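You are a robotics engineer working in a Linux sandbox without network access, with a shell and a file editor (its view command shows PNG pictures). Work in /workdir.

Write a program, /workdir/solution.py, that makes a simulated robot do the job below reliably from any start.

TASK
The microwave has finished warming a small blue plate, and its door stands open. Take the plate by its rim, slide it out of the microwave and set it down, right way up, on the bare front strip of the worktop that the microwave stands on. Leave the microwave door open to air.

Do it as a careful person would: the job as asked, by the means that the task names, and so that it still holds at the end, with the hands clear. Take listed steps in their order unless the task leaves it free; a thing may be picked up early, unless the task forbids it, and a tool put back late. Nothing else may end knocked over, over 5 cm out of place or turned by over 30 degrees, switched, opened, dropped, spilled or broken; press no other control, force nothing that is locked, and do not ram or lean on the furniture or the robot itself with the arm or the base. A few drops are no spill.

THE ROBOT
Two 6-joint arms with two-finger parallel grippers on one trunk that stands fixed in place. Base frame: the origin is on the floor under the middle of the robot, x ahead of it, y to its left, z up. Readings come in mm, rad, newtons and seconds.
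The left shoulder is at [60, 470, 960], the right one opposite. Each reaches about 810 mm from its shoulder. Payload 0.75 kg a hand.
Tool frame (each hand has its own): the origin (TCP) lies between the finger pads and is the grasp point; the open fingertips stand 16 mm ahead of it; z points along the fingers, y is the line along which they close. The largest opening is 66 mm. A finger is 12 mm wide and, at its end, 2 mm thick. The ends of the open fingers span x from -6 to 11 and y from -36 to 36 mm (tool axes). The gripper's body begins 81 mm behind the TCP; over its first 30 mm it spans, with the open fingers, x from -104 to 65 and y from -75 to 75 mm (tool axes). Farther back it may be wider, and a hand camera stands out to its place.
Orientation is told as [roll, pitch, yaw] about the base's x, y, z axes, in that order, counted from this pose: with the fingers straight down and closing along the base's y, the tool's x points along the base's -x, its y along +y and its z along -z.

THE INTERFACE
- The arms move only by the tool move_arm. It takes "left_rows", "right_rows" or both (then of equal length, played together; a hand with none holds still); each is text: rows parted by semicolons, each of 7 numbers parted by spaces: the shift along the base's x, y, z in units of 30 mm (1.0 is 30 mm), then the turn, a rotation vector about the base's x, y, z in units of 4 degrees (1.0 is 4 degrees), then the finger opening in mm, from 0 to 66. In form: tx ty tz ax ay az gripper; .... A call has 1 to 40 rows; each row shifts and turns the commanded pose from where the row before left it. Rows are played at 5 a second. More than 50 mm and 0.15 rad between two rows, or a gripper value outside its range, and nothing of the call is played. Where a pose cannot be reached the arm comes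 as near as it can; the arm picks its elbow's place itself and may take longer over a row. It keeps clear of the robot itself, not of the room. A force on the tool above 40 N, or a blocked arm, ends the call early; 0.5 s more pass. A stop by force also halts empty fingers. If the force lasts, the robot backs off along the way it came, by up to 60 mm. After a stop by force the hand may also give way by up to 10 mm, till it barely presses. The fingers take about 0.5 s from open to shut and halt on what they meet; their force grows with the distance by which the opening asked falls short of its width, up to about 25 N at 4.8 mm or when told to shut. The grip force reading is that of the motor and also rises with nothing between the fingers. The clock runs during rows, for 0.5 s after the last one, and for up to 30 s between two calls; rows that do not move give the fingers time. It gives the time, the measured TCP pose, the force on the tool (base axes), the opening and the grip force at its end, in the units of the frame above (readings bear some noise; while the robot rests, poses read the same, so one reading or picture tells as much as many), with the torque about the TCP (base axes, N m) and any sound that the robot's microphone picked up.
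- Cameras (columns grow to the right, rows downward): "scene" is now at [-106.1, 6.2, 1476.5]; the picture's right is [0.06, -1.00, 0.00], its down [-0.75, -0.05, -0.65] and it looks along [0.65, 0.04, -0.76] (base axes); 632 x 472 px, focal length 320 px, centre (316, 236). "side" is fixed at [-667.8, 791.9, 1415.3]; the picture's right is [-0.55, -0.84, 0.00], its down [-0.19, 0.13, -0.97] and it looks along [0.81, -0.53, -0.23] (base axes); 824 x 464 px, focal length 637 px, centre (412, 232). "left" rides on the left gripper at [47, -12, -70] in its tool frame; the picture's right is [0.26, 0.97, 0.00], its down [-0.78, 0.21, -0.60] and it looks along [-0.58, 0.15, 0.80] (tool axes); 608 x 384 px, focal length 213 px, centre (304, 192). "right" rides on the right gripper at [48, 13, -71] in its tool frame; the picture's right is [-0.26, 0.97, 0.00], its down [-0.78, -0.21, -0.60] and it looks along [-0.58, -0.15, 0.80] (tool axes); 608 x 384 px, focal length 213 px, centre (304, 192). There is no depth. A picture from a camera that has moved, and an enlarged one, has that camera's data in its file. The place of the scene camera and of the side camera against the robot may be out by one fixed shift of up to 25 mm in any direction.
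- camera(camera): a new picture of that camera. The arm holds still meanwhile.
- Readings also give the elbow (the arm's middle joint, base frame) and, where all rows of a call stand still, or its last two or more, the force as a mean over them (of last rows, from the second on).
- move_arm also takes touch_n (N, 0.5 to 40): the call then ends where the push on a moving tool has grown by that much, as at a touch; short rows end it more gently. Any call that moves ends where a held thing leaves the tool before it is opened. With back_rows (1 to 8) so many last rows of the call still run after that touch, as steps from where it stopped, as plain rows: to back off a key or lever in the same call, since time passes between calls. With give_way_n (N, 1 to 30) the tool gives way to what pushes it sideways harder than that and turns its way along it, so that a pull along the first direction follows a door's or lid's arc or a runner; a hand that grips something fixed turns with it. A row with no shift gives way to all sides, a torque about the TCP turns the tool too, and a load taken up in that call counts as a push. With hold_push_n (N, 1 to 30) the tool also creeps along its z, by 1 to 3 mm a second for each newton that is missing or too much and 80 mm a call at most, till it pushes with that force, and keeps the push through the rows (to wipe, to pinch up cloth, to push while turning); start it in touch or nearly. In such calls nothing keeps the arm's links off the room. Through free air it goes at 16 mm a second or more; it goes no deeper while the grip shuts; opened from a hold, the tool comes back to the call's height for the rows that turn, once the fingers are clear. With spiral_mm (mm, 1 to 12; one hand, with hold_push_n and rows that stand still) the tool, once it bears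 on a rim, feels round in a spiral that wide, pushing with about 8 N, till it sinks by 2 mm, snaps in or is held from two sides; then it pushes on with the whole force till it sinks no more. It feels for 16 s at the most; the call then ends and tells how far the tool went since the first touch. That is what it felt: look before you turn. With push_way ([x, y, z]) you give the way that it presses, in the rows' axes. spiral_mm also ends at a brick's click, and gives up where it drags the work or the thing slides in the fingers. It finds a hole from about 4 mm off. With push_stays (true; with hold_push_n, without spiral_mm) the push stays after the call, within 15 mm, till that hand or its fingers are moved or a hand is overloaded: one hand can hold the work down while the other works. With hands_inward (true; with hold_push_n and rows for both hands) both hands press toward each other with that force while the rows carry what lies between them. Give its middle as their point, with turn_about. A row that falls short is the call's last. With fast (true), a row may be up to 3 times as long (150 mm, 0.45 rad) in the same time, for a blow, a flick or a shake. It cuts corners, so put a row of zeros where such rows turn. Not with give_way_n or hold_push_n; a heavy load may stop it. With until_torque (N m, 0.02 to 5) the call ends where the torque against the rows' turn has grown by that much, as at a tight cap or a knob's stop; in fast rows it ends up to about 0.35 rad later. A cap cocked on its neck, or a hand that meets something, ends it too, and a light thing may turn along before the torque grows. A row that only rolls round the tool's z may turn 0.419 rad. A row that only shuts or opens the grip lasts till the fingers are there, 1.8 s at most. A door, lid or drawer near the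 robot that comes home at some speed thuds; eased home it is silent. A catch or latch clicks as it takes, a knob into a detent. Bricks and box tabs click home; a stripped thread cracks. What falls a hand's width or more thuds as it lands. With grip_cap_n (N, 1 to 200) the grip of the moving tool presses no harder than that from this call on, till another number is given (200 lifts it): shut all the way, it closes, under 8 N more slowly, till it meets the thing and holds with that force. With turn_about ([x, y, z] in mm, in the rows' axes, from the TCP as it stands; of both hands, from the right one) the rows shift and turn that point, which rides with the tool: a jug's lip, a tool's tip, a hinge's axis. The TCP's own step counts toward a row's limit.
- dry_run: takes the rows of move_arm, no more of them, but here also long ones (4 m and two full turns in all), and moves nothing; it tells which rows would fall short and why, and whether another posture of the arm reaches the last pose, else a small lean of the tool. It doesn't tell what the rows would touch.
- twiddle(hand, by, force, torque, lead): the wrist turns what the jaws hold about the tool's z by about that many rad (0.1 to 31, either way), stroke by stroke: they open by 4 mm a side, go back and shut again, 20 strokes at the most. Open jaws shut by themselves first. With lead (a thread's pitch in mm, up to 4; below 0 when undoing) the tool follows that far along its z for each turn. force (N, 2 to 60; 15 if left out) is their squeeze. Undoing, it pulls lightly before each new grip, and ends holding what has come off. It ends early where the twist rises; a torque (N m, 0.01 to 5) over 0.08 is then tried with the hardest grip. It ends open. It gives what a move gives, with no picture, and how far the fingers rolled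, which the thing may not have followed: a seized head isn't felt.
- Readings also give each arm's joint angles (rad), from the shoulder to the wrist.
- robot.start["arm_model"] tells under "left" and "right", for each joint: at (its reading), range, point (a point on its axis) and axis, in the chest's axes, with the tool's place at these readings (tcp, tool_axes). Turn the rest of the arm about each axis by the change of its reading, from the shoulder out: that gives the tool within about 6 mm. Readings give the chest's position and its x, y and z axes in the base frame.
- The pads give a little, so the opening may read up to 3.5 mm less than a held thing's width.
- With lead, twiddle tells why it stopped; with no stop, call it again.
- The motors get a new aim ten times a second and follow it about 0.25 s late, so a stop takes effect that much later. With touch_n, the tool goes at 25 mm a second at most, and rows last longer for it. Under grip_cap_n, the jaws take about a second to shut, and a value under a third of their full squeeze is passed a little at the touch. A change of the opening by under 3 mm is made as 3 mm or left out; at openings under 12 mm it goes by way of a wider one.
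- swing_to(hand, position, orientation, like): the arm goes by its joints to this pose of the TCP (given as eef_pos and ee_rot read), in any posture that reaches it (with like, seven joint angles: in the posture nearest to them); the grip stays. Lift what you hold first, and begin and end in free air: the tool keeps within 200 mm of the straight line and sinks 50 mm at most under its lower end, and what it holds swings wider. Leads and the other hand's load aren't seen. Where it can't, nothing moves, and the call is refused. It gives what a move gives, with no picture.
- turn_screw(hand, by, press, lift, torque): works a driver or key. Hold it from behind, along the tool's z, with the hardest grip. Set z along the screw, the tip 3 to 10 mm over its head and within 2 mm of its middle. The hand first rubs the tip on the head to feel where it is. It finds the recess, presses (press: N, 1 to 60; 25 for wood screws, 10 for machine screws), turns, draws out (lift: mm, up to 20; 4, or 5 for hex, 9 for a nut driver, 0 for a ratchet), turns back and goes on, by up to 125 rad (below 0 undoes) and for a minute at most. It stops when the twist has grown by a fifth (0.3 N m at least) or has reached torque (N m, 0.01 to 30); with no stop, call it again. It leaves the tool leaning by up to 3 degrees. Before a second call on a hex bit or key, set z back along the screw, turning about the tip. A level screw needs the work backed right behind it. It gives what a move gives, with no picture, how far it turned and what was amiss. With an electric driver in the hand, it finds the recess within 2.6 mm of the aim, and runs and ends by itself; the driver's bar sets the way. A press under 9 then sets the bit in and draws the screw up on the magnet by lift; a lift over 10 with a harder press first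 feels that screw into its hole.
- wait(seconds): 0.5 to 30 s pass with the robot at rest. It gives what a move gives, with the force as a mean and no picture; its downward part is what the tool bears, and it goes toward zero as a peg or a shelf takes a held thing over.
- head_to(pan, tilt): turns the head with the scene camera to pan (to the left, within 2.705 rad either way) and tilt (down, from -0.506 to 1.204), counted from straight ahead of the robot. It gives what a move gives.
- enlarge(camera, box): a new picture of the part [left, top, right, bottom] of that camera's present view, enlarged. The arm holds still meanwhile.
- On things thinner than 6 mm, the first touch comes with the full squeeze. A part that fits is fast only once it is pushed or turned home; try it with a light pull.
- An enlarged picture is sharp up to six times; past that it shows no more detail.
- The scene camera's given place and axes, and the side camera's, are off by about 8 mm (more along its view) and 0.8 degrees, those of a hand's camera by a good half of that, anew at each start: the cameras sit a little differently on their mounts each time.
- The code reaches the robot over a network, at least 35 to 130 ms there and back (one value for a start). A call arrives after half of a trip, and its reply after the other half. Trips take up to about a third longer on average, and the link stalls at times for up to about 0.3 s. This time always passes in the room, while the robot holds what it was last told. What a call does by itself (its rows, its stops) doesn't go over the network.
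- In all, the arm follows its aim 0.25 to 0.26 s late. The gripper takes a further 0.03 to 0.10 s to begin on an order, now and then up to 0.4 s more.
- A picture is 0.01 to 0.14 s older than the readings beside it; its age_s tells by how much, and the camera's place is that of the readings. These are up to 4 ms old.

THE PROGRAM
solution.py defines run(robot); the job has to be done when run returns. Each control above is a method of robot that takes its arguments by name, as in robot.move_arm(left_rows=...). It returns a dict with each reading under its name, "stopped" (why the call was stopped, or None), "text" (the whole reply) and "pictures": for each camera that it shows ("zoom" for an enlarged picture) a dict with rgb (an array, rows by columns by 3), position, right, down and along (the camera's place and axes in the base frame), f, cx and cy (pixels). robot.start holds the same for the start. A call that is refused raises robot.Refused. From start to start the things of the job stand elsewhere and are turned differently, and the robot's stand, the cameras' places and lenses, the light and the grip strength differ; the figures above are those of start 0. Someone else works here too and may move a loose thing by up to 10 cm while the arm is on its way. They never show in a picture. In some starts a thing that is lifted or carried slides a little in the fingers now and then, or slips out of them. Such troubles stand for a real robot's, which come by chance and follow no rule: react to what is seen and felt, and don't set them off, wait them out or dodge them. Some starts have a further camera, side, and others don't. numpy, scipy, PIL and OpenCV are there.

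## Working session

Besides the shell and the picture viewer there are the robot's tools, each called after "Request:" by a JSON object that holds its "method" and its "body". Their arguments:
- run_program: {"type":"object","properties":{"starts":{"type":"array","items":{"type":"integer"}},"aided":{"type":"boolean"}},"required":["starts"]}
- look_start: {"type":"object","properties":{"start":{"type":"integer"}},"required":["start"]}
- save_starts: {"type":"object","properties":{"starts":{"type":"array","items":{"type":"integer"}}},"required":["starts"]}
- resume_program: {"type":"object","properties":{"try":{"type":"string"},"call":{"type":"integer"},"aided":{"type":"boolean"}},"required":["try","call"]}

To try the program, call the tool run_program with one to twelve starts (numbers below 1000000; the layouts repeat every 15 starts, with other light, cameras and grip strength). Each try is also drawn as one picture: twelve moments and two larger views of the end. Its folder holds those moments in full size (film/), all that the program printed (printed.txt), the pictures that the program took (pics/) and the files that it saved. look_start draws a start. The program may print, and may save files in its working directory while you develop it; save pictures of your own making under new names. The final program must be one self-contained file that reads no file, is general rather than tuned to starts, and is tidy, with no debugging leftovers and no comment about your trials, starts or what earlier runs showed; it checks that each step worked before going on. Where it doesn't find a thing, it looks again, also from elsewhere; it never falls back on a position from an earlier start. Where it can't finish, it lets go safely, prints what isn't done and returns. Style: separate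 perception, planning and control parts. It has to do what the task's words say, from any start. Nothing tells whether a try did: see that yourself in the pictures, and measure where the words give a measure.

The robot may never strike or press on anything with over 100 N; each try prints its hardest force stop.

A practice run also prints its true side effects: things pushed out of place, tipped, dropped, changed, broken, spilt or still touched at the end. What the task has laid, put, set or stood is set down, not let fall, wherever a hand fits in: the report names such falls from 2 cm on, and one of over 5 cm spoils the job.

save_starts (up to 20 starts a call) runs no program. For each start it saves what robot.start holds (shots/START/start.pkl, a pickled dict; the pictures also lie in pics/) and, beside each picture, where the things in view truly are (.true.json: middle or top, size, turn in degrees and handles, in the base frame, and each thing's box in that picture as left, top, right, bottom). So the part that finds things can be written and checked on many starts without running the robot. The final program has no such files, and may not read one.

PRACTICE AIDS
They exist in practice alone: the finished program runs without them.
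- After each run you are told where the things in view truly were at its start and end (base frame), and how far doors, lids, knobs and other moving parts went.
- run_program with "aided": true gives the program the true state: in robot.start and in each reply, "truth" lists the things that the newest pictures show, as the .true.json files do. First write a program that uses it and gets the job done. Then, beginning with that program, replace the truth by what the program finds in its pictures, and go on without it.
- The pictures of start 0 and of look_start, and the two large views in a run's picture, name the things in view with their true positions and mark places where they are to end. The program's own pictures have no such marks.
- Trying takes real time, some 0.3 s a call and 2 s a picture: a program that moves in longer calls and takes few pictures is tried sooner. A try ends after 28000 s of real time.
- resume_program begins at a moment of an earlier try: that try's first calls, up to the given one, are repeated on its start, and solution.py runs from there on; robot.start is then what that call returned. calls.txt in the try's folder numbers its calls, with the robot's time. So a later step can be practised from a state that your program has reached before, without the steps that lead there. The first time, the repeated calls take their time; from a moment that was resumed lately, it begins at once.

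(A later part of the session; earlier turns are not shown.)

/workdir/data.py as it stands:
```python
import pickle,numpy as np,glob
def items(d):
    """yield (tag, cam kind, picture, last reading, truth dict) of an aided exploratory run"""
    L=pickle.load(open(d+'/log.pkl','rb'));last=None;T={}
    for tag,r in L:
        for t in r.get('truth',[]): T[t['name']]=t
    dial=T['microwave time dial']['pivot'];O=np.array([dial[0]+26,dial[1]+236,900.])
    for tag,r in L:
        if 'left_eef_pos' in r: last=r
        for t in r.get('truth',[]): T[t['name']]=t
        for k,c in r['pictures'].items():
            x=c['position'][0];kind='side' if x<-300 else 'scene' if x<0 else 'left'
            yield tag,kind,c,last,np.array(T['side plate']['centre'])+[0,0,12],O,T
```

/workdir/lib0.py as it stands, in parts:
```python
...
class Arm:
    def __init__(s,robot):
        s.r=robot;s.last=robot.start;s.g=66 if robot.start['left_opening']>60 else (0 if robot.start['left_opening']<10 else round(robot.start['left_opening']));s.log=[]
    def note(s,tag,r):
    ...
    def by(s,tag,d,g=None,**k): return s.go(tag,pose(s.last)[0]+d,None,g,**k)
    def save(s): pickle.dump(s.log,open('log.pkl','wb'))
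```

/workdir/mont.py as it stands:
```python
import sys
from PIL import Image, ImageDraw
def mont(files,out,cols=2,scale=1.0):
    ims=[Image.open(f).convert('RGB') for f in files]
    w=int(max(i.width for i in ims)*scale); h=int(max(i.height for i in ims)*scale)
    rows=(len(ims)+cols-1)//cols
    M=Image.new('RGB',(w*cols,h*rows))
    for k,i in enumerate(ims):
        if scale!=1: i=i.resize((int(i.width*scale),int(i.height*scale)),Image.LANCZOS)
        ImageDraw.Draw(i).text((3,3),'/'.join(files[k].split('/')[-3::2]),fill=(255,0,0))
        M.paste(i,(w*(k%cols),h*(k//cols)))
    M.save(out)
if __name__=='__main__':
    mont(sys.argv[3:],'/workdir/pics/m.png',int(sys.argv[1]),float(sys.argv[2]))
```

View /workdir/pics/m.png

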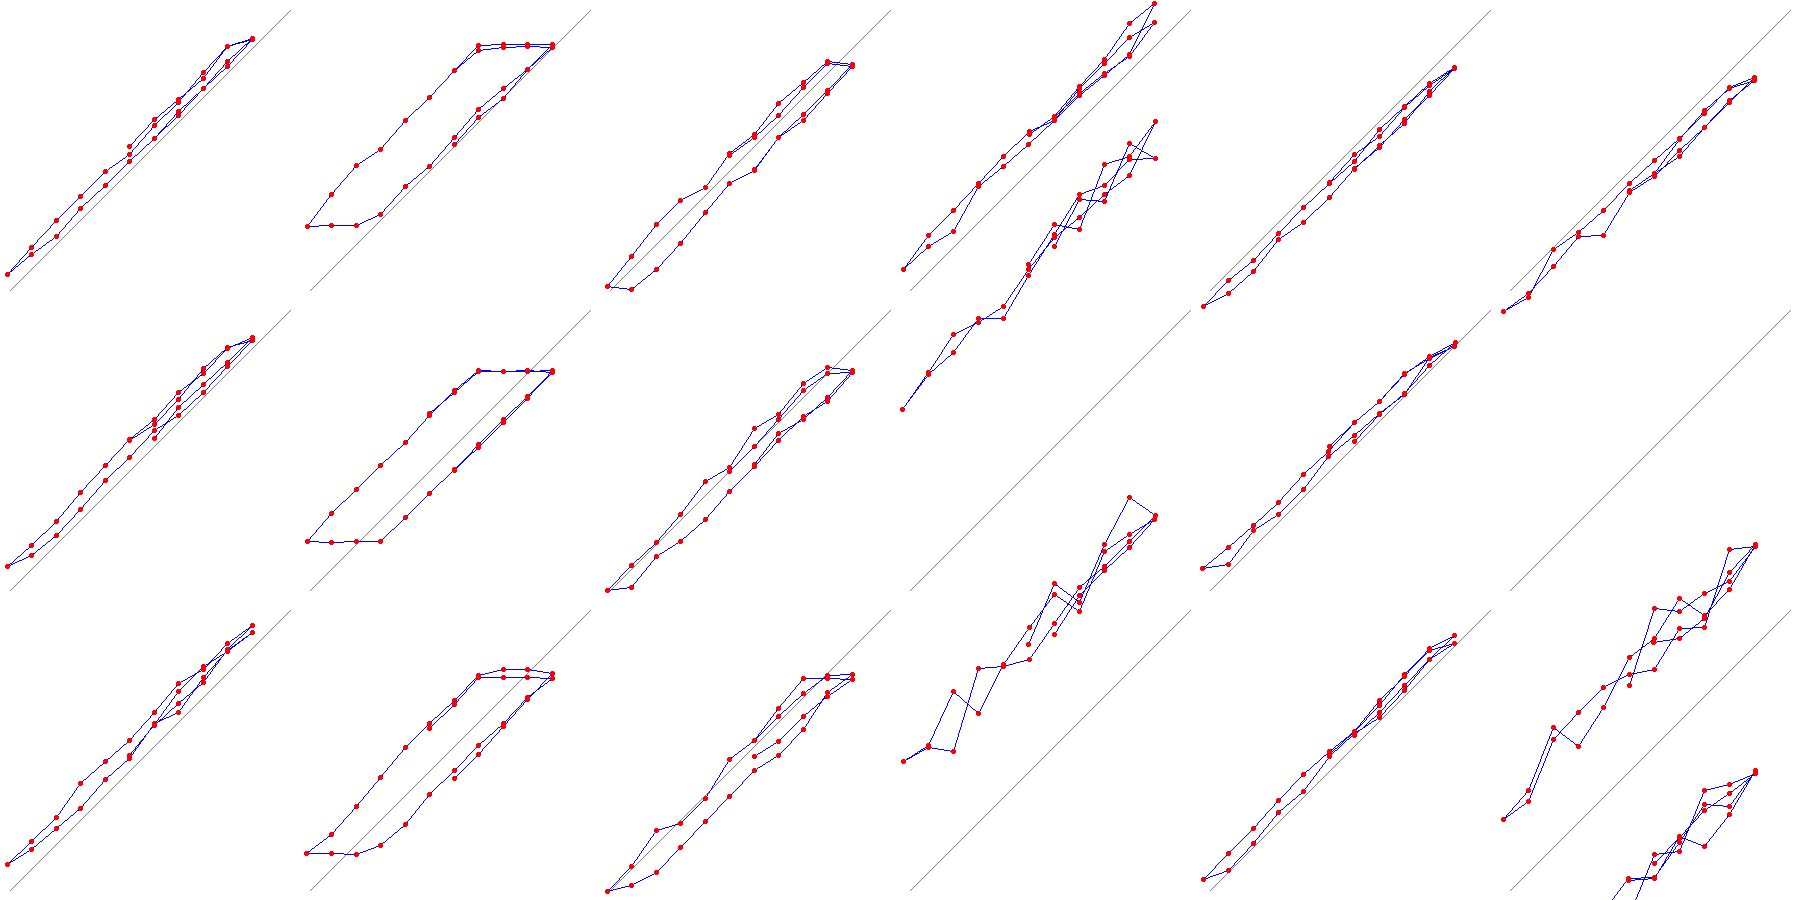

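```bash
mkdir -p /workdir/src && cd /workdir && cat > src/a_head.py <<'E'
"""Takes a plate by its rim out of an open microwave and sets it on the worktop in front of it.

Lengths are in mm and poses are 4 x 4 matrices. Besides the base and tool frames there are:
  oven   origin on the worktop under the middle of the opening, x into the cavity, z up;
  plate  origin in the middle of the rim's upper edge, z up.
The head camera tells where the plate is in the oven frame, the hand camera where it is against
the fingers. Only these relative measures are exact enough to move by.
"""
import cv2
import numpy as np
from numpy.linalg import inv, norm
from scipy import ndimage
from scipy.spatial.transform import Rotation


# ------------------------------------------------------------------------------------- geometry

def frame(position=(0, 0, 0), axes=np.eye(3)):
    pose = np.eye(4)
    pose[:3, :3], pose[:3, 3] = axes, position
    return pose


def turn(degrees):
    return Rotation.from_rotvec(degrees, degrees=True).as_matrix()


def apply(pose, points):
    return np.asarray(points, float) @ pose[:3, :3].T + pose[:3, 3]


def moved(pose, shift=(0, 0, 0), degrees=(0, 0, 0)):
    """The pose shifted along, and turned in place about, the axes that it is given in."""
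    return frame(pose[:3, 3] + shift, turn(degrees) @ pose[:3, :3])


def difference(start, end):
    """The shift and the turn (degrees) with which moved() takes start to end."""
    rotation = Rotation.from_matrix(end[:3, :3] @ start[:3, :3].T)
    return end[:3, 3] - start[:3, 3], rotation.as_rotvec(degrees=True)


def tilt(pose):
    return np.degrees(np.arccos(np.clip(pose[2, 2], -1, 1)))


def ring(radius, height=0.0, count=48):
    angle = np.linspace(0, 2 * np.pi, count, endpoint=False)
    return np.c_[radius * np.cos(angle), radius * np.sin(angle), np.full(count, height)]


E
cat > src/b_perc.py <<'E'
# ----------------------------------------------------------------------------------- perception

PLATE_RADIUS, PLATE_HEIGHT, PLATE_EDGE, FOOT_RADIUS = 90.0, 24.0, 2.2, 48.0
LIGHT, BLUE = 0, 1


class View:
    """A picture as two maps, lightness and blueness, with the pose of its camera."""

    def __init__(self, picture, into=np.eye(4)):
        axes = np.array([picture[k] for k in ("right", "down", "along")], float).T
        self.pose = into @ frame(picture["position"], axes)
        self.f = picture["f"]
        self.centre = np.array([picture["cx"], picture["cy"]]) - 0.5
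        self.rgb = cv2.GaussianBlur(np.asarray(picture["rgb"], np.float32), (0, 0), 0.8)
        self.size = np.array(self.rgb.shape[1::-1])
        self.maps = np.stack([np.log(self.rgb.mean(2) + 40),
                              np.log((self.rgb[..., 2] + 25) / (self.rgb[..., 0] + 25))])

    def project(self, points):
        local = (points - self.pose[:3, 3]) @ self.pose[:3, :3]
        return self.centre + self.f * local[..., :2] / np.maximum(local[..., 2:], 1.0)

    def contains(self, pixels, margin=2):
        return ((pixels >= margin) & (pixels <= self.size - 1 - margin)).all(-1)

    def nearest(self, image, pixels):
        index = np.clip(pixels + 0.5, 0, self.size - 1).astype(int)
        return image[index[..., 1], index[..., 0]]

    def edges(self, kinds, pixels, normals, reach):
        """Along each normal, where the map falls most steeply, and by how much."""
        steps = np.arange(-reach - 1, reach + 1.01, 0.125)
        scan = pixels[:, None] + steps[:, None] * normals[:, None]
        layer = np.broadcast_to(kinds[:, None], scan.shape[:2])
        values = ndimage.map_coordinates(self.maps, [layer, scan[..., 1], scan[..., 0]],
                                         order=1, mode="nearest")
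        fall = ndimage.gaussian_filter1d(values[:, :-16] - values[:, 16:], 3, axis=1)
        return scan[np.arange(len(scan)), fall.argmax(1) + 8], fall.max(1)


class Outline:
    """Edge points of a thing. Seen in a picture, the map is higher on the left of a tangent."""

    def __init__(self, *curves):
        self.kinds = np.concatenate([np.full(len(points), kind) for kind, points in curves])
        self.points = np.concatenate([points for _, points in curves])
        self.tangents = np.concatenate([np.gradient(points, axis=0) for _, points in curves])

    def seen(self, view, pose):
        pixels = view.project(apply(pose, self.points))
        along = view.project(apply(pose, self.points + 0.01 * self.tangents)) - pixels
        return pixels, along[:, ::-1] * [-1, 1] / norm(along, axis=1, keepdims=True)

    def fit(self, view, pose, prior, spread, reaches):
        """Draws the outline onto the picture's edges. Gives the pose and which points lie on one.

        spread is how far the pose may be expected to lie from prior (three mm, three degrees).
        """
        spread = np.asarray(spread, float)
        nudges = 0.01 * np.eye(6)
        for reach in reaches:
            pixels, normals = self.seen(view, pose)
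            edges, fall = view.edges(self.kinds, pixels, normals, reach)
            usable = (fall > 0.025) & view.contains(edges)

            def miss(trial):
                return ((view.project(apply(trial, self.points)) - edges) * normals).sum(1)

            for scale in np.linspace(reach / 2, max(reach / 8, 0.4), 5):
                error = miss(pose)
                weight = usable / (1 + (error / scale) ** 2) / (3 * scale)
                slope = np.array([miss(moved(pose, n[:3], n[3:])) - error for n in nudges]).T / 0.01
                step = np.linalg.lstsq(np.r_[slope * weight[:, None], np.diag(1 / spread)],
                                       -np.r_[error * weight, np.r_[difference(prior, pose)] / spread],
                                       rcond=None)[0]
                pose = moved(pose, step[:3], step[3:])
        return pose, usable & (abs(miss(pose)) < 1.2)


def line(kind, start, end, count=30):
    return kind, np.linspace(start, end, count)


def find_plate(view, guess, spread):
    """The pose of the plate near a guess, or None.

    A cloud of poses is narrowed down to those with blue inside the rim and less of it outside;
    the best one is then fitted to the rim's edge.
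    """
    spread = np.r_[spread, 0.01]
    circle = ring(PLATE_RADIUS, count=36)
    lit = view.rgb[..., 2] > 60
    random = np.random.default_rng(0)
    cloud = random.normal(size=(6000, 6)) * spread
    for band in (0.25, 0.2, 0.14, 0.1, 0.07, 0.05):
        spokes = circle @ (turn(cloud[:, 3:]) @ guess[:3, :3]).transpose(0, 2, 1)
        middles = guess[:3, 3] + cloud[:, None, :3]
        inner, outer = (view.project(middles + (1 + side * band) * spokes) for side in (-1, 1))
        contrast = view.nearest(view.maps[BLUE], inner) - view.nearest(view.maps[BLUE], outer)
        score = (np.clip(contrast, -0.1, 0.25) * view.contains(outer) * view.nearest(lit, inner)).mean(1)
        score -= 0.001 * ((cloud / spread) ** 2).sum(1)
        best = cloud[np.argsort(-score)[:60]]
        a, b, c = best[random.integers(len(best), size=(3, 1500))]
        cloud = np.r_[best, a + 0.5 * (b - c) + random.normal(size=a.shape) * np.minimum(spread, 12) * band]
    pose = moved(guess, best[0, :3], best[0, 3:])

    rim = Outline((BLUE, ring(PLATE_RADIUS, count=180)))
    facing = rim.points @ apply(inv(pose), view.pose[:3, 3]) > PLATE_RADIUS ** 2
    rim.points[facing, 2] -= PLATE_EDGE
    pose, on_edge = rim.fit(view, pose, guess, spread, (10, 7, 4, 2.5))
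    find_plate.last = on_edge
    return pose if on_edge.mean() > 0.3 else None


E
cat > dev.py <<'E'
import glob,numpy as np
np.set_printoptions(precision=1,suppress=True,linewidth=170)
exec(''.join(open(f).read() for f in sorted(glob.glob('/workdir/src/*.py'))),globals())
from data import items
from PIL import Image
from mont import mont
def draw(view,pts,name,ok=None):
    im=view.rgb.astype(np.uint8).copy()
    for i,p in enumerate(view.project(pts)):
        if abs(p).max()<5000: cv2.circle(im,tuple(np.round(p).astype(int)),1,(255,0,0) if ok is not None and not ok[i] else (0,200,0),-1)
    f=f'/workdir/pics/{name}.png';Image.fromarray(im).save(f);return f
def hand_of(r): return frame(r['left_eef_pos'],Rotation.from_euler('xyz',r['left_ee_rot']).as_matrix()@np.diag([-1.,1,-1]))
E
cat > t.py <<'E'
from dev import *
import time
for d in sorted(glob.glob('runs/011_*')):
    print(d)
    for tag,kind,c,last,P,O,T in items(d):
        if tag=='zf' or kind=='side' or (kind=='scene' and tag=='c'): continue
        v=View(c);t=time.time()
        g=frame(P+[10,-30,0]);x=find_plate(v,g,(30,40,20,4,4) if kind=='left' else (30,40,20,1,1))
        print(' ',kind,int(c['f']),None if x is None else np.r_[difference(frame(P),x)],find_plate.last.mean().round(2),round(time.time()-t,2))
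E
python3 t.py
```

```text
runs/011_start1
  scene 767 [  0.   12.8 -25.3  -0.4   0.6   0. ] 1.0 0.09
  scene 1448 [ -2.5  11.6 -22.9  -0.5   1.   -0. ] 1.0 0.08
  scene 886 [ 5.2 10.7  0.8 -0.1 -0.3 -0. ] 0.91 0.08
  left 213 [ 9.8 -2.8 -7.9 -2.4  0.   0. ] 0.81 0.08
  left 213 [ 7.6 -1.8 -6.1 -2.6  0.1 -0. ] 0.77 0.07
  left 213 [ 5.6 -2.7 -5.1 -2.7  0.4  0. ] 0.74 0.08
  scene 1448 [  0.8  12.8 -25.   -0.5   0.9   0. ] 0.69 0.07
runs/011_start11
  scene 721 [11.  29.7 -6.1  0.4  0.2  0. ] 1.0 0.07
  scene 1604 [ 9.1 29.  -4.2  0.4  0.4 -0. ] 0.99 0.07
  scene 837 [  8.9   2.2 -12.1   0.4   0.4  -0. ] 0.83 0.07
  left 213 [-9.  27.2 -3.5  0.1  0.1 -0. ] 1.0 0.07
  left 213 [-8.9 21.8 -0.2  0.1  0.  -0. ] 0.91 0.07
  left 213 [-9.1 19.1  0.7 -0.1 -0.   0. ] 0.86 0.07
  scene 1604 [-3.6 24.7  3.5 -0.1  0.5  0. ] 0.63 0.07
runs/011_start22
  scene 755 [-0.3 13.2  6.5  0.4  0.2 -0. ] 1.0 0.07
  scene 1544 [-2.2 12.   8.3  0.5  0.3  0. ] 1.0 0.07
  left 213 [ 1.5 12.   0.3 -0.1 -0.9  0. ] 0.99 0.07
  left 213 [-0.6  9.1  0.5 -0.3 -0.8  0. ] 0.75 0.07
  left 213 [-0.8  7.9  1.6 -0.4 -0.9 -0. ] 0.65 0.07
  scene 1544 [-3.8 11.   9.2  0.5  0.4 -0. ] 0.77 0.07
runs/011_start27
  scene 738 [ 28.9 -11.1  -9.3  -0.1  -0.5  -0. ] 1.0 0.07
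  scene 1740 [ 24.6 -12.4  -6.   -0.2  -0.4   0. ] 0.98 0.07
  scene 816 [ -7.9  15.5 -35.1   0.5  -0.2  -0. ] 0.35 0.07
  left 213 [18.3 -4.9 11.  -1.9 -2.5 -0. ] 0.74 0.07
  left 213 [11.4 -2.1  6.9 -1.7 -1.8  0. ] 0.72 0.07
  left 213 [22.4 10.3 -4.7  0.7  0.5  0. ] 0.56 0.07
  scene 1740 [ 23.9 -12.6  -5.6  -0.2  -0.4   0. ] 0.81 0.07
runs/011_start4
  scene 736 [ 17.7 -27.4 -11.2  -0.4  -0.2  -0. ] 1.0 0.07
  scene 1867 [ 15.  -28.7  -8.7  -0.5  -0.1   0. ] 0.99 0.07
  left 213 [ 6.6 -1.1  5.6  2.1 -0.5 -0. ] 0.97 0.07
  left 213 [ 3.7 -2.7  3.1  2.1  0.1 -0. ] 0.7 0.07
  left 213 [-0.3 -4.6  3.2  1.7  0.4  0. ] 0.61 0.07
  scene 1883 [ 14.4 -29.5  -8.1  -0.5  -0.1  -0. ] 0.89 0.07
runs/011_start6
  scene 784 [23.8 20.  -6.1  0.5 -0.1 -0. ] 1.0 0.07
  scene 1649 [22.7 19.9 -4.7  0.4  0.1 -0. ] 1.0 0.08
  left 213 [-2.5  9.4  1.  -1.6 -0.9 -0. ] 0.82 0.07
  left 213 [-7.7  8.5 -0.7 -1.6 -0.1  0. ] 0.81 0.07
  left 213 [  9.7  28.3 -14.8   1.8  -0.    0. ] 0.59 0.07
  scene 1649 [22.3 19.8 -4.4  0.5  0.2  0. ] 0.68 0.07
runs/011_start9
  scene 816 [ -5.5  21.5 -10.2   0.3   0.4   0. ] 1.0 0.07
  scene 1449 [-9.2 19.6 -7.3  0.1  0.8 -0. ] 1.0 0.07
  left 213 [11.6 -9.5  5.9  3.4 -0.8  0. ] 0.99 0.07
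  left 213 [ 7.  -9.   2.6  2.9 -0.3 -0. ] 0.7 0.07
  left 213 [ 6.8 -8.3  1.9  3.  -0.3 -0. ] 0.71 0.07
  scene 1449 [-7.2 20.5 -8.5  0.2  0.8  0. ] 0.78 0.07
```

```bash
cd /workdir && cat > t.py <<'E'
from dev import *
fs=[]
for s in (27,6,4,22):
    tag,kind,c,last,P,O,T=[i for i in items(f'runs/011_start{s}') if i[0]=='c'][-1]
    v=View(c);g=frame(P+[10,-30,0]);x=find_plate(v,g,(30,40,20,4,4))
    fs.append(draw(v,apply(x,ring(90,0,180)),f'h{s}',find_plate.last))
    f=f'pics/b{s}.png';Image.fromarray(np.clip(v.maps[1]*250+128,0,255).astype(np.uint8)).save(f);fs.append(f)
mont(fs[:6:2]+fs[1:6:2],'pics/m.png',3,1)
E
python3 t.py
```

```text
(no output)
```

View /workdir/pics/m.png

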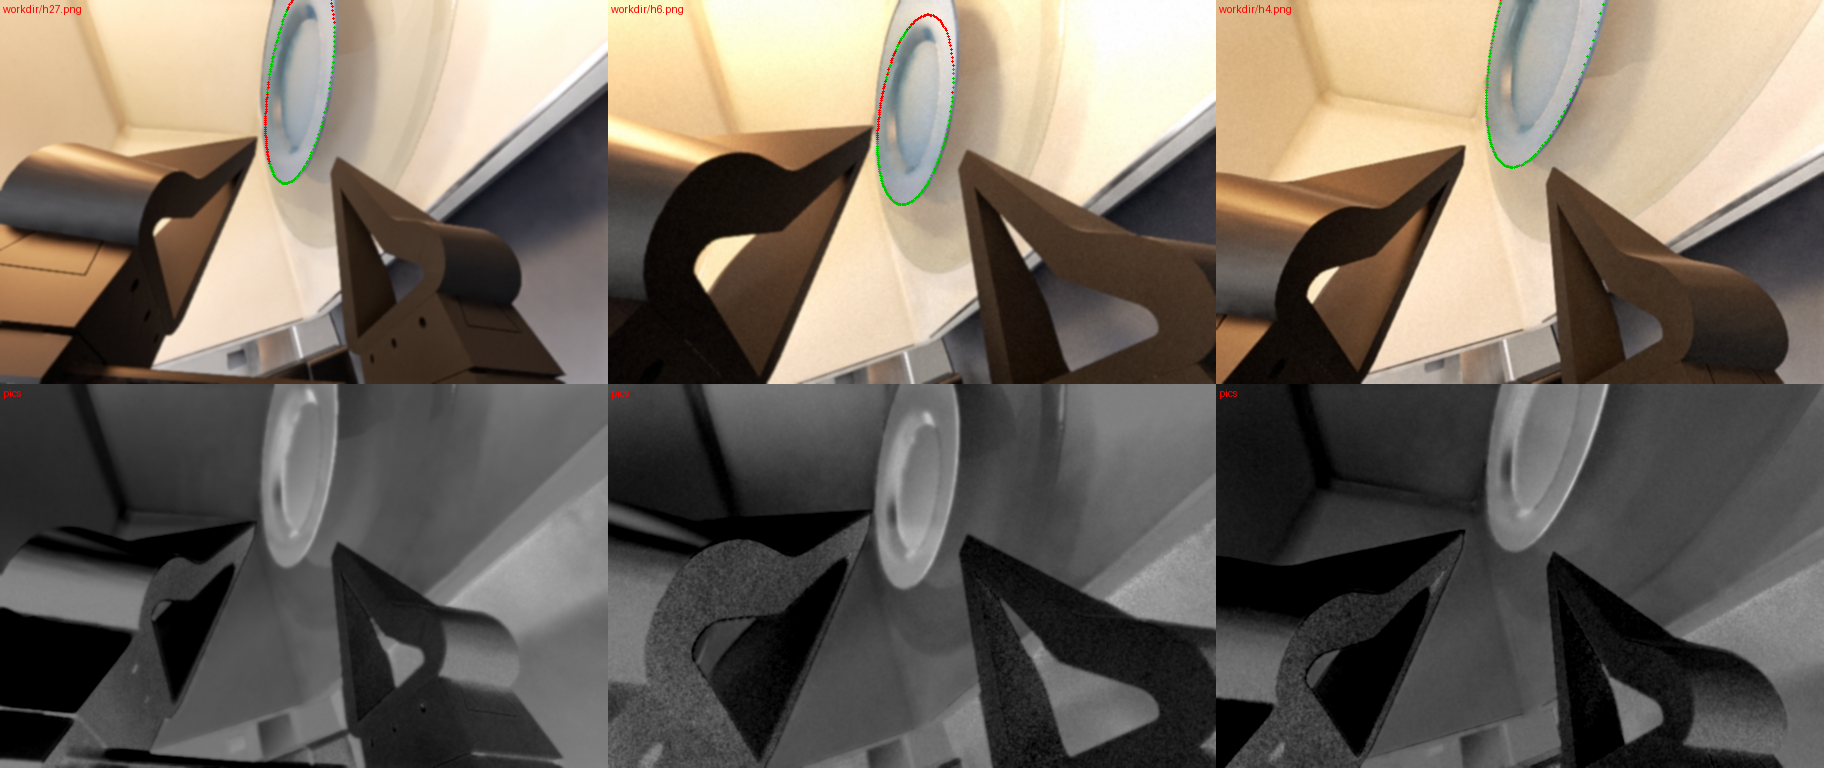

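```bash
cd /workdir && python3 - <<'E'
s=open('src/b_perc.py').read()
s=s.replace("""        score = (np.clip(contrast, -0.1, 0.25) * view.contains(outer) * view.nearest(lit, inner)).mean(1)
""","""        shown = view.contains(outer)
        score = (np.clip(contrast, -0.1, 0.25) * shown * view.nearest(lit, inner)).sum(1)
        score /= np.maximum(shown.sum(1), len(circle) / 2)
""")
s=s.replace("""    find_plate.last = on_edge
    return pose if on_edge.mean() > 0.3 else None
""","""    pixels, normals = rim.seen(view, pose)
    shown = view.contains(pixels) & view.nearest(lit, pixels - 3 * normals)
    find_plate.last = on_edge; find_plate.q = (on_edge & shown).sum()/max(shown.sum(),1)
    return pose if (on_edge & shown).sum() > max(0.75 * shown.sum(), 0.3 * len(shown)) else None
""")
open('src/b_perc.py','w').write(s)
E
cat > stress.py <<'E'
from dev import *
import sys
rng=np.random.default_rng(1);fs=[]
for d in sorted(sum([glob.glob(a) for a in sys.argv[1:]],[])):
    out=[]
    for i,(tag,kind,c,last,P,O,T) in enumerate(items(d)):
        if tag=='zf' or kind=='side' or (kind=='left' and c['f']>300): continue
        v=View(c)
        if not v.contains(v.project(P),-20): continue
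        sp=(25,35,15,3,3) if kind=='left' else (30,40,20,2,2)
        X=[];Q=[]
        for k in range(6):
            x=find_plate(v,frame(P+rng.normal(size=3)*[12,20,8]),sp);Q.append(find_plate.q)
            if x is not None:X.append(x[:3,3])
        spread=np.ptp(X,axis=0).max() if X else -1
        out.append(f'{kind[0]}{len(X)}/{spread:.1f}/{min(Q):.2f}')
        if len(X)<6 or spread>2.5: fs.append(draw(v,apply(x if x is not None else frame(P),ring(90,0,180)),f's{len(fs)}',find_plate.last))
    print(d,*out)
if fs: mont(fs[:12],'pics/m.png',4,.7)
E
python3 stress.py 'runs/011_*' 'runs/00[45789]_*'
```

```text
runs/004_start0 s6/3.8/1.00 s6/3.5/1.00 l6/0.5/0.99 l6/0.2/1.00 l6/0.6/0.98 l6/0.3/0.99 l6/0.3/0.99 s6/1.6/1.00
runs/004_start12 s6/7.1/1.00 s6/0.9/1.00 l5/0.9/0.74 l6/1.2/1.00 l6/1.5/1.00 l6/1.5/1.00 l6/0.5/1.00 s6/0.9/1.00
runs/004_start7 s6/4.8/1.00 s6/0.9/1.00 l6/0.5/1.00 l6/0.1/1.00 l6/0.2/1.00 l6/0.1/0.99 l6/0.1/0.94 s6/6.1/0.98
runs/004_start8 s6/5.0/1.00 s6/2.0/1.00 l6/0.1/1.00 l6/0.2/1.00 l6/0.1/1.00 l6/0.1/0.98 l6/0.1/0.98 s6/12.4/0.99
runs/005_start2 l6/0.3/1.00 l6/0.4/1.00 l0/-1.0/0.63 l0/-1.0/0.34
runs/007_start2 l0/-1.0/0.69 l0/-1.0/0.64 l0/-1.0/0.56 l0/-1.0/0.68 l0/-1.0/0.62 l0/-1.0/0.66 l0/-1.0/0.62 l0/-1.0/0.65 s0/-1.0/0.15 s6/9.1/0.77
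runs/008_start2 l0/-1.0/0.54 l0/-1.0/0.53 l0/-1.0/0.57 l0/-1.0/0.69 l0/-1.0/0.67 l6/12.4/0.77 l4/10.3/0.79 l5/8.9/0.80 s6/9.6/0.77 s0/-1.0/0.45 l0/-1.0/0.74 l0/-1.0/0.75 l0/-1.0/0.74 l0/-1.0/0.65 l0/-1.0/0.55 l0/-1.0/0.55 l0/-1.0/0.51 l3/9.3/0.74 s6/4.6/0.78 s0/-1.0/0.50
runs/009_start2 l1/0.0/0.45 l0/-1.0/0.55 l0/-1.0/0.53 l1/0.0/0.54 l0/-1.0/0.47 l1/0.0/0.56 l0/-1.0/0.60 l0/-1.0/0.56 l0/-1.0/0.53 l0/-1.0/0.57 l2/22.6/0.55 l0/-1.0/0.23 s6/1.4/0.97
runs/011_start1 s6/9.1/1.00 s6/1.5/1.00 s6/0.6/1.00 s6/1.3/0.91 l6/3.5/0.99 l6/0.5/0.99 l6/0.3/0.99 s6/1.6/0.95
runs/011_start11 s6/4.2/1.00 s6/1.7/1.00 s6/0.4/0.99 s6/0.8/0.89 l6/0.3/1.00 l6/0.1/0.95 l6/0.1/0.95 s6/15.4/0.88
runs/011_start22 s6/2.7/1.00 s6/0.6/1.00 s6/0.2/1.00 l6/0.4/0.99 l6/0.1/0.91 l6/0.9/0.97 s6/0.7/0.96
runs/011_start27 s6/7.4/1.00 s6/0.9/1.00 s6/0.2/0.98 s0/-1.0/0.13 l6/10.3/0.92 l6/1.0/0.99 l6/0.2/1.00 s6/0.3/0.96
runs/011_start4 s6/2.2/1.00 s6/2.2/1.00 s6/0.4/0.99 l6/0.1/0.97 l6/0.3/0.95 l6/1.8/0.99 s6/0.3/1.00
runs/011_start6 s6/26.7/0.85 s6/1.6/1.00 s6/0.1/1.00 l6/1.8/0.99 l6/0.4/1.00 l6/0.1/0.99 s6/0.9/0.90
runs/011_start9 s6/12.0/1.00 s6/1.4/1.00 s6/0.9/1.00 l6/0.2/0.98 l6/0.8/0.96 l6/0.3/0.97 s6/9.5/0.93
```

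```bash
cd /workdir && cat > t.py <<'E'
from dev import *
fs=[];bs=[]
for d in ('runs/007_start2','runs/008_start2','runs/009_start2','runs/011_start11'):
  I=[i for i in items(d) if i[1]=='scene']
  for tag,kind,c,last,P,O,T in (I[-1:] if '011' in d else I):
    v=View(c);g=frame(P);x=find_plate(v,g,(30,40,20,3,3));print(d,c['position'],c['f'],find_plate.q)
    if c['position'][2]<1450: continue
    fs.append(draw(v,apply(x if x is not None else g,ring(90,0,180)),f'h{len(fs)}',find_plate.last))
    f=f'pics/b{len(fs)}.png';Image.fromarray(np.clip(v.maps[1]*200+100,0,255).astype(np.uint8)).save(f);bs.append(f)
mont(fs+bs,'pics/m.png',len(fs),3/len(fs))
E
python3 t.py
```

```text
runs/007_start2 [-282.8  684.7 1426.8] 1734.2 0.30344827586206896
runs/007_start2 [-105.9   55.  1499.1] 1408.4 0.8188976377952756
runs/008_start2 [-105.9   55.1 1499.1] 866.7 0.8581081081081081
runs/008_start2 [-282.8  684.7 1426.8] 1261.3 0.4722222222222222
runs/008_start2 [-106.    55.  1499.1] 866.7 0.9426751592356688
runs/008_start2 [-282.8  684.7 1426.8] 1261.3 0.5037037037037037
runs/009_start2 [-105.9   55.  1499.1] 866.7 0.972972972972973
runs/011_start11 [-107.9   58.4 1499. ] 1604.9 0.8823529411764706
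```

View /workdir/pics/m.png

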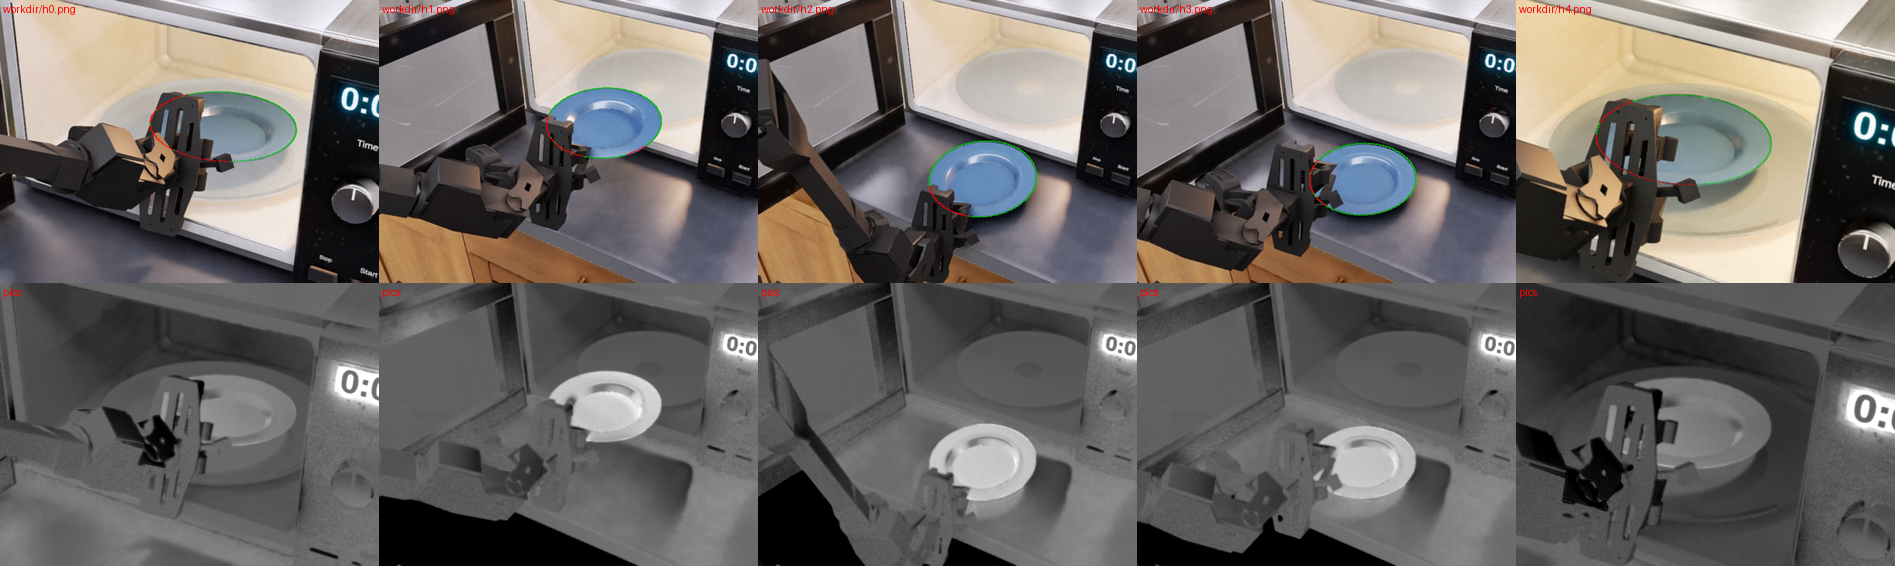

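```bash
cd /workdir && sed -i "s/kind='side' if x<-300/kind='side' if x<-200/" data.py && cat > cal.py <<'E'
from dev import *
from scipy.optimize import least_squares
P0=dict(fx=0,sill=32,lint=270,top=283,lin=168,lout=182,panL=-184,panR=-296,panT=290,panB=20,tr=145,tz=56,slab=-38,R=90)
def model(p):
    a=np.radians(np.linspace(235,-20,60))
    return dict(sill=line(LIGHT,(p['fx'],150,p['sill']),(p['fx'],-150,p['sill'])),
     lint=line(BLUE,(p['fx'],140,p['lint']),(p['fx'],-140,p['lint'])),
     top=line(LIGHT,(p['fx'],-140,p['top']),(p['fx'],140,p['top'])),
     lin=line(BLUE,(p['fx'],p['lin'],70),(p['fx'],p['lin'],250)),
     lout=line(LIGHT,(p['fx'],p['lout'],250),(p['fx'],p['lout'],70)),
     panL=line(LIGHT,(-26,p['panL'],70),(-26,p['panL'],270)),
     panR=line(LIGHT,(-26,p['panR'],270),(-26,p['panR'],70)),
     panT=line(LIGHT,(-26,-195,p['panT']),(-26,-285,p['panT']),12),
     panB=line(LIGHT,(-26,-285,p['panB']),(-26,-195,p['panB']),12),
     tt=(LIGHT,np.c_[169+p['tr']*np.cos(a),p['tr']*np.sin(a),a*0+p['tz']]),
     slab=line(BLUE,(-210,130,p['slab']),(-210,-100,p['slab'])))
V=[]
for d in sorted(glob.glob('runs/011_*')):
    I=list(items(d))
    tag,kind,c,last,P,O,T=[i for i in I if i[0]=='zscene'][0]
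    v=View(c);x=find_plate(v,frame(P),(30,40,20,1,1));V.append([v,x@frame(O-P),P-O,list(model(P0))])
    for tag,kind,c,last,P,O,T in I:
        if kind=='left' and tag=='c':
            v=View(c);x=find_plate(v,frame(P),(30,40,20,4,4));V.append([v,x@frame(O-P),P-O,['sill']])
p=dict(P0);keys=list(p)
def outl(p,P,names):
    m=model(p);return {**{n:Outline(m[n]) for n in names},'plate':Outline((BLUE,ring(p['R'],0,90)+P))}
for reach in (12,7,4,3,2):
    obs=[]
    for v,T,P,names in V:
        o={}
        for n,L in outl(p,P,names).items():
            dz=np.zeros((len(L.points),3))
            if n=='plate': dz[(L.points-P)@(apply(inv(T),v.pose[:3,3])-P)>8100,2]=-2.2;L.points+=dz
            px,nn=L.seen(v,T);e,f=v.edges(L.kinds,px,nn,reach if n in('sill','panL','slab') else min(reach,5));ok=(f>0.025)&v.contains(e)
            if len(names)==1 and n=='sill': ok&=(v.nearest(v.rgb[...,2],e-3*nn)>130)&(e[:,0]>400)&(e[:,1]<230)
            o[n]=(e,nn,ok,dz)
        obs.append(o)
    def res(x,det=False):
        pp=dict(zip(keys,x));out=[];D=[]
        for i,((v,T,P,names),o) in enumerate(zip(V,obs)):
            y=x[len(keys)+6*i:][:6];TT=moved(T,y[:3],y[3:]);dd={}
            for n,L in outl(pp,P,names).items():
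                e,nn,ok,dz=o[n];r=((v.project(apply(TT,L.points+dz))-e)*nn).sum(1)[ok];out.append(r);dd[n]=r
            out.append(y*.02);D.append(dd)
        return D if det else np.concatenate(out)
    r=least_squares(res,np.r_[list(p.values()),np.zeros(6*len(V))],loss='cauchy',f_scale=max(.4,reach/6),max_nfev=12)
    D=res(r.x,True);p=dict(zip(keys,r.x))
    for i,w in enumerate(V): y=r.x[len(keys)+6*i:][:6];w[1]=moved(w[1],y[:3],y[3:])
    print({k:round(float(x),1) for k,x in p.items()})
for dd,w in zip(D,V):
    if len(dd)>2: print(' '.join(f'{n}:{np.median(r):.1f}/{(abs(r)<1).sum()}' for n,r in dd.items() if len(r)),difference(np.eye(4),w[1])[1])
print([ (round(float(np.median(abs(dd['sill']))),2),len(dd['sill'])) for dd in D if len(dd)==2])
E
time python3 cal.py
```

```text
{'fx': 0.7, 'sill': 28.7, 'lint': 272.7, 'top': 285.6, 'lin': 171.0, 'lout': 185.7, 'panL': -184.7, 'panR': -295.3, 'panT': 291.4, 'panB': 18.5, 'tr': 150.8, 'tz': 58.1, 'slab': -38.8, 'R': 90.1}
{'fx': 2.6, 'sill': 26.5, 'lint': 270.8, 'top': 283.7, 'lin': 173.1, 'lout': 188.0, 'panL': -184.6, 'panR': -295.1, 'panT': 290.5, 'panB': 18.6, 'tr': 151.5, 'tz': 58.6, 'slab': -38.5, 'R': 90.0}
{'fx': 2.9, 'sill': 26.6, 'lint': 270.5, 'top': 283.4, 'lin': 173.0, 'lout': 187.8, 'panL': -184.0, 'panR': -294.4, 'panT': 290.2, 'panB': 18.8, 'tr': 151.3, 'tz': 58.7, 'slab': -37.6, 'R': 89.9}
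{'fx': 2.9, 'sill': 26.9, 'lint': 270.4, 'top': 283.3, 'lin': 172.7, 'lout': 187.4, 'panL': -183.9, 'panR': -294.1, 'panT': 290.1, 'panB': 19.1, 'tr': 151.1, 'tz': 58.7, 'slab': -37.0, 'R': 89.8}
{'fx': 5.5, 'sill': 27.8, 'lint': 267.0, 'top': 279.6, 'lin': 169.7, 'lout': 184.2, 'panL': -181.5, 'panR': -289.5, 'panT': 287.8, 'panB': 23.0, 'tr': 148.5, 'tz': 59.0, 'slab': -25.3, 'R': 88.2}
sill:0.0/30 lint:-0.0/30 top:-0.0/30 lin:0.0/30 lout:0.1/30 panL:0.3/30 panR:0.3/24 panT:0.1/12 panB:0.1/10 tt:-0.1/55 slab:1.0/5 plate:-0.1/90 [-0.6  1.   0.3]
sill:-0.0/30 lint:0.1/30 top:0.0/30 lin:0.1/30 lout:0.0/30 panL:-0.1/30 panR:-0.3/28 panT:-0.1/12 panB:-0.1/12 tt:0.0/53 slab:0.1/10 plate:-0.1/90 [0.4 0.4 0.7]
sill:0.0/30 lint:0.1/30 top:0.1/30 lin:0.0/30 lout:-0.0/30 panL:-0.0/30 panR:0.0/21 panT:0.1/12 panB:0.1/12 tt:0.0/51 slab:0.1/25 plate:0.1/90 [ 0.5  0.3 -0.3]
sill:-0.2/30 lint:-0.1/30 top:-0.1/30 lin:-0.0/30 lout:-0.1/30 panL:-0.2/30 panR:-0.5/21 panT:-0.2/12 panB:0.2/11 tt:0.4/29 slab:0.0/3 plate:0.1/90 [-0.2 -0.6 -0.3]
sill:0.0/30 lint:0.0/30 top:-0.0/30 lin:-0.1/30 lout:0.1/30 panL:-0.0/30 panR:-0.2/29 panT:0.1/12 panB:-0.1/12 tt:0.1/52 slab:-0.4/18 plate:0.0/89 [-0.6 -0.1 -0.9]
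sill:0.1/30 lint:0.0/30 top:-0.0/30 lin:0.1/26 lout:0.0/30 panL:0.1/30 panR:0.1/28 panT:-0.0/12 panB:-0.3/11 tt:-0.1/52 plate:-0.1/90 [ 0.3  0.1 -0.2]
sill:0.2/30 lint:-0.1/29 top:0.0/30 lin:-0.1/30 lout:-0.0/30 panL:0.1/30 panR:0.3/20 panT:0.2/12 panB:0.0/9 tt:-0.1/54 plate:-0.2/90 [ 0.1  0.9 -0.1]
[(0.08, 11), (0.01, 10), (0.08, 5), (0.07, 14), (0.09, 10), (nan, 0), (0.08, 12), (0.01, 11), (0.05, 6), (0.05, 9), (0.03, 10), (0.03, 7), (0.1, 10), (0.01, 11), (0.07, 4), (0.08, 12), (0.06, 9), (0.07, 4), (0.04, 11), (0.02, 9), (0.07, 8)]
numpy/_core/fromnumeric.py:3860: RuntimeWarning: Mean of empty slice.
  return _methods._mean(a, axis=axis, dtype=dtype,
numpy/_core/_methods.py:144: RuntimeWarning: invalid value encountered in scalar divide
  ret = ret.dtype.type(ret / rcount)

real	0m52.581s
user	0m59.242s
sys	0m0.348s
```

```bash
cd /workdir && cat > cal2.py <<'E'
from dev import *
from scipy.optimize import least_squares
P0=dict(xa=7,xb=-3,y0=0,yt=0,dx1=-.41,dy1=.1,yc=2,dx2=.3,dy2=.3)
def model(p,h):
    out=[]
    for s in(-1,1):
        B=np.array([p['xb'],h+p['y0'],16]);C=np.array([p['xa'],h+p['yc'],16]);d1=np.array([p['dx1'],p['dy1'],-1]);d2=np.array([p['dx2'],p['dy2'],-1])
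        for a,b,n in((C+24*d2,C+2*d2,20),((5.5,h+p['yt'],16),(-1.5,h+p['y0'],16),8),(B+2*d1,B+40*d1,24)):
            pts=np.linspace(a,b,n)*[1,s,1];out.append((LIGHT,pts[::-s]))
    return Outline(*out)
V=[];G=[]
for d in sorted(glob.glob('runs/011_*')+glob.glob('runs/004_*')+glob.glob('runs/005_*')):
    I=[i for i in items(d) if i[1]=='left' and i[2]['f']<300 and i[3]['left_opening']>35][-2:]
    for tag,kind,c,last,P,O,T in I:
        v=View(c,inv(hand_of(last)));V.append([v,last['left_opening']/2,len(G)])
    L=model(P0,V[-1][1]);best=None
    for sh in np.mgrid[-9:10:1.5,-9:10:1.5,-9:10:3].reshape(3,-1).T:
        px,nn=L.seen(v,frame(sh));sc=np.clip(v.nearest(v.maps[0],px-3*nn)-v.nearest(v.maps[0],px+3*nn),-.2,.4).mean()-1e-4*sh@sh
        if best is None or sc>best[0]:best=(sc,sh)
    G.append([d,frame(best[1]),v.pose[:3,3]])
p=dict(P0);keys=list(p)
for reach in (8,5,3,2):
    obs=[]
    for v,h,g in V:
        L=model(p,h);px,nn=L.seen(v,G[g][1]);e,f=v.edges(L.kinds,px,nn,reach);obs.append((e,nn,(f>.08)&v.contains(e)))
    def res(x,det=False):
        pp=dict(zip(keys,x));out=[];Y=x[len(keys):].reshape(-1,6);TT=[moved(g[1],y[:3],y[3:]) for g,y in zip(G,Y)]
        for (v,h,g),(e,nn,ok) in zip(V,obs): out.append(((v.project(apply(TT[g],model(pp,h).points))-e)*nn).sum(1)*ok)
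        if det: return out,TT
        out=[np.arcsinh(o/.5)*.5 for o in out]
        return np.concatenate(out+[np.r_[difference(np.eye(4),T)]/[3,3,3,.3,.3,.3]*.5 for T in TT]+[(x[:len(keys)]-list(P0.values()))*.2])
    r=least_squares(res,np.r_[list(p.values()),np.zeros(6*len(G))],max_nfev=10)
    D,TT=res(r.x,True);p=dict(zip(keys,r.x))
    for g,T in zip(G,TT):g[1]=T
    print({k:round(float(x),3) for k,x in p.items()})
fs=[]
for (v,h,g),r in list(zip(V,D))[1::2]:
    print(G[g][0],h,G[g][2],np.r_[difference(np.eye(4),G[g][1])],np.round(np.median(abs(r)),2),(abs(r)>1).sum())
    fs.append(draw(v,apply(G[g][1],model(p,h).points),f'f{g}',abs(r)<1))
mont(fs[::2],'pics/m.png',3,1)
E
time python3 cal2.py
```

```text
{'xa': 5.634, 'xb': -3.737, 'y0': 1.046, 'yt': 0.961, 'dx1': -0.359, 'dy1': 0.101, 'yc': 4.849, 'dx2': 0.211, 'dy2': 0.439}
{'xa': 6.72, 'xb': -2.683, 'y0': 0.965, 'yt': 0.916, 'dx1': -0.358, 'dy1': 0.099, 'yc': 4.537, 'dx2': 0.209, 'dy2': 0.419}
{'xa': 6.71, 'xb': -2.655, 'y0': 0.946, 'yt': 0.921, 'dx1': -0.359, 'dy1': 0.099, 'yc': 4.531, 'dx2': 0.207, 'dy2': 0.424}
{'xa': 6.614, 'xb': -2.738, 'y0': 0.946, 'yt': 0.926, 'dx1': -0.359, 'dy1': 0.099, 'yc': 4.558, 'dx2': 0.207, 'dy2': 0.423}
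runs/004_start0 32.95 [ 46.5 -12.4 -69.9] [ 0.6  4.7  0.6 -0.2  0.1  1.5] 0.24 2
runs/004_start12 33.05 [ 47.5 -12.7 -71.7] [ 6.2 -2.3 -8.5  0.3 -0.2 -0.3] 0.13 0
runs/004_start7 33.0 [ 47.4 -12.7 -71.7] [ 0.8 -4.3  3.8  0.2 -0.3  0. ] 0.37 0
runs/004_start8 33.05 [ 47.3 -12.7 -72. ] [ 6.5 -2.1 -5.2 -0.2  0.1  0.4] 0.62 8
runs/005_start2 32.9 [ 47.6 -12.8 -71.8] [-2.   2.8  6.9  0.4  0.   0.1] 0.14 3
runs/011_start1 20.0 [ 47.8 -12.5 -71. ] [ 1.5 -1.1  6.2  0.1  0.2 -0.2] 0.24 0
runs/011_start11 20.0 [ 47.7 -12.9 -71.5] [ 0.5  0.3  0.4 -0.2  0.1 -0. ] 0.37 0
runs/011_start22 20.0 [ 47.5 -13.2 -71.4] [-3.2  1.9  5.5  0.   0.2 -0.5] 0.38 32
runs/011_start27 20.0 [ 47.6 -12.6 -71.8] [-5.6 -3.8 12.5  0.1 -0.   0.1] 0.25 0
runs/011_start4 20.05 [ 47.8 -12.8 -71.3] [-5.6 -5.2  2.1 -0.1  0.   0.1] 0.13 0
runs/011_start6 19.8 [ 47.7 -12.4 -71.6] [ 7.2  0.5 -1.5 -0.3  0.1 -0.4] 0.12 0
runs/011_start9 19.8 [ 47.5 -12.7 -71.3] [-8.2 -2.   9.7  0.2 -0.2 -0.1] 0.27 0
real	0m17.299s
user	0m21.553s
sys	0m0.132s
```

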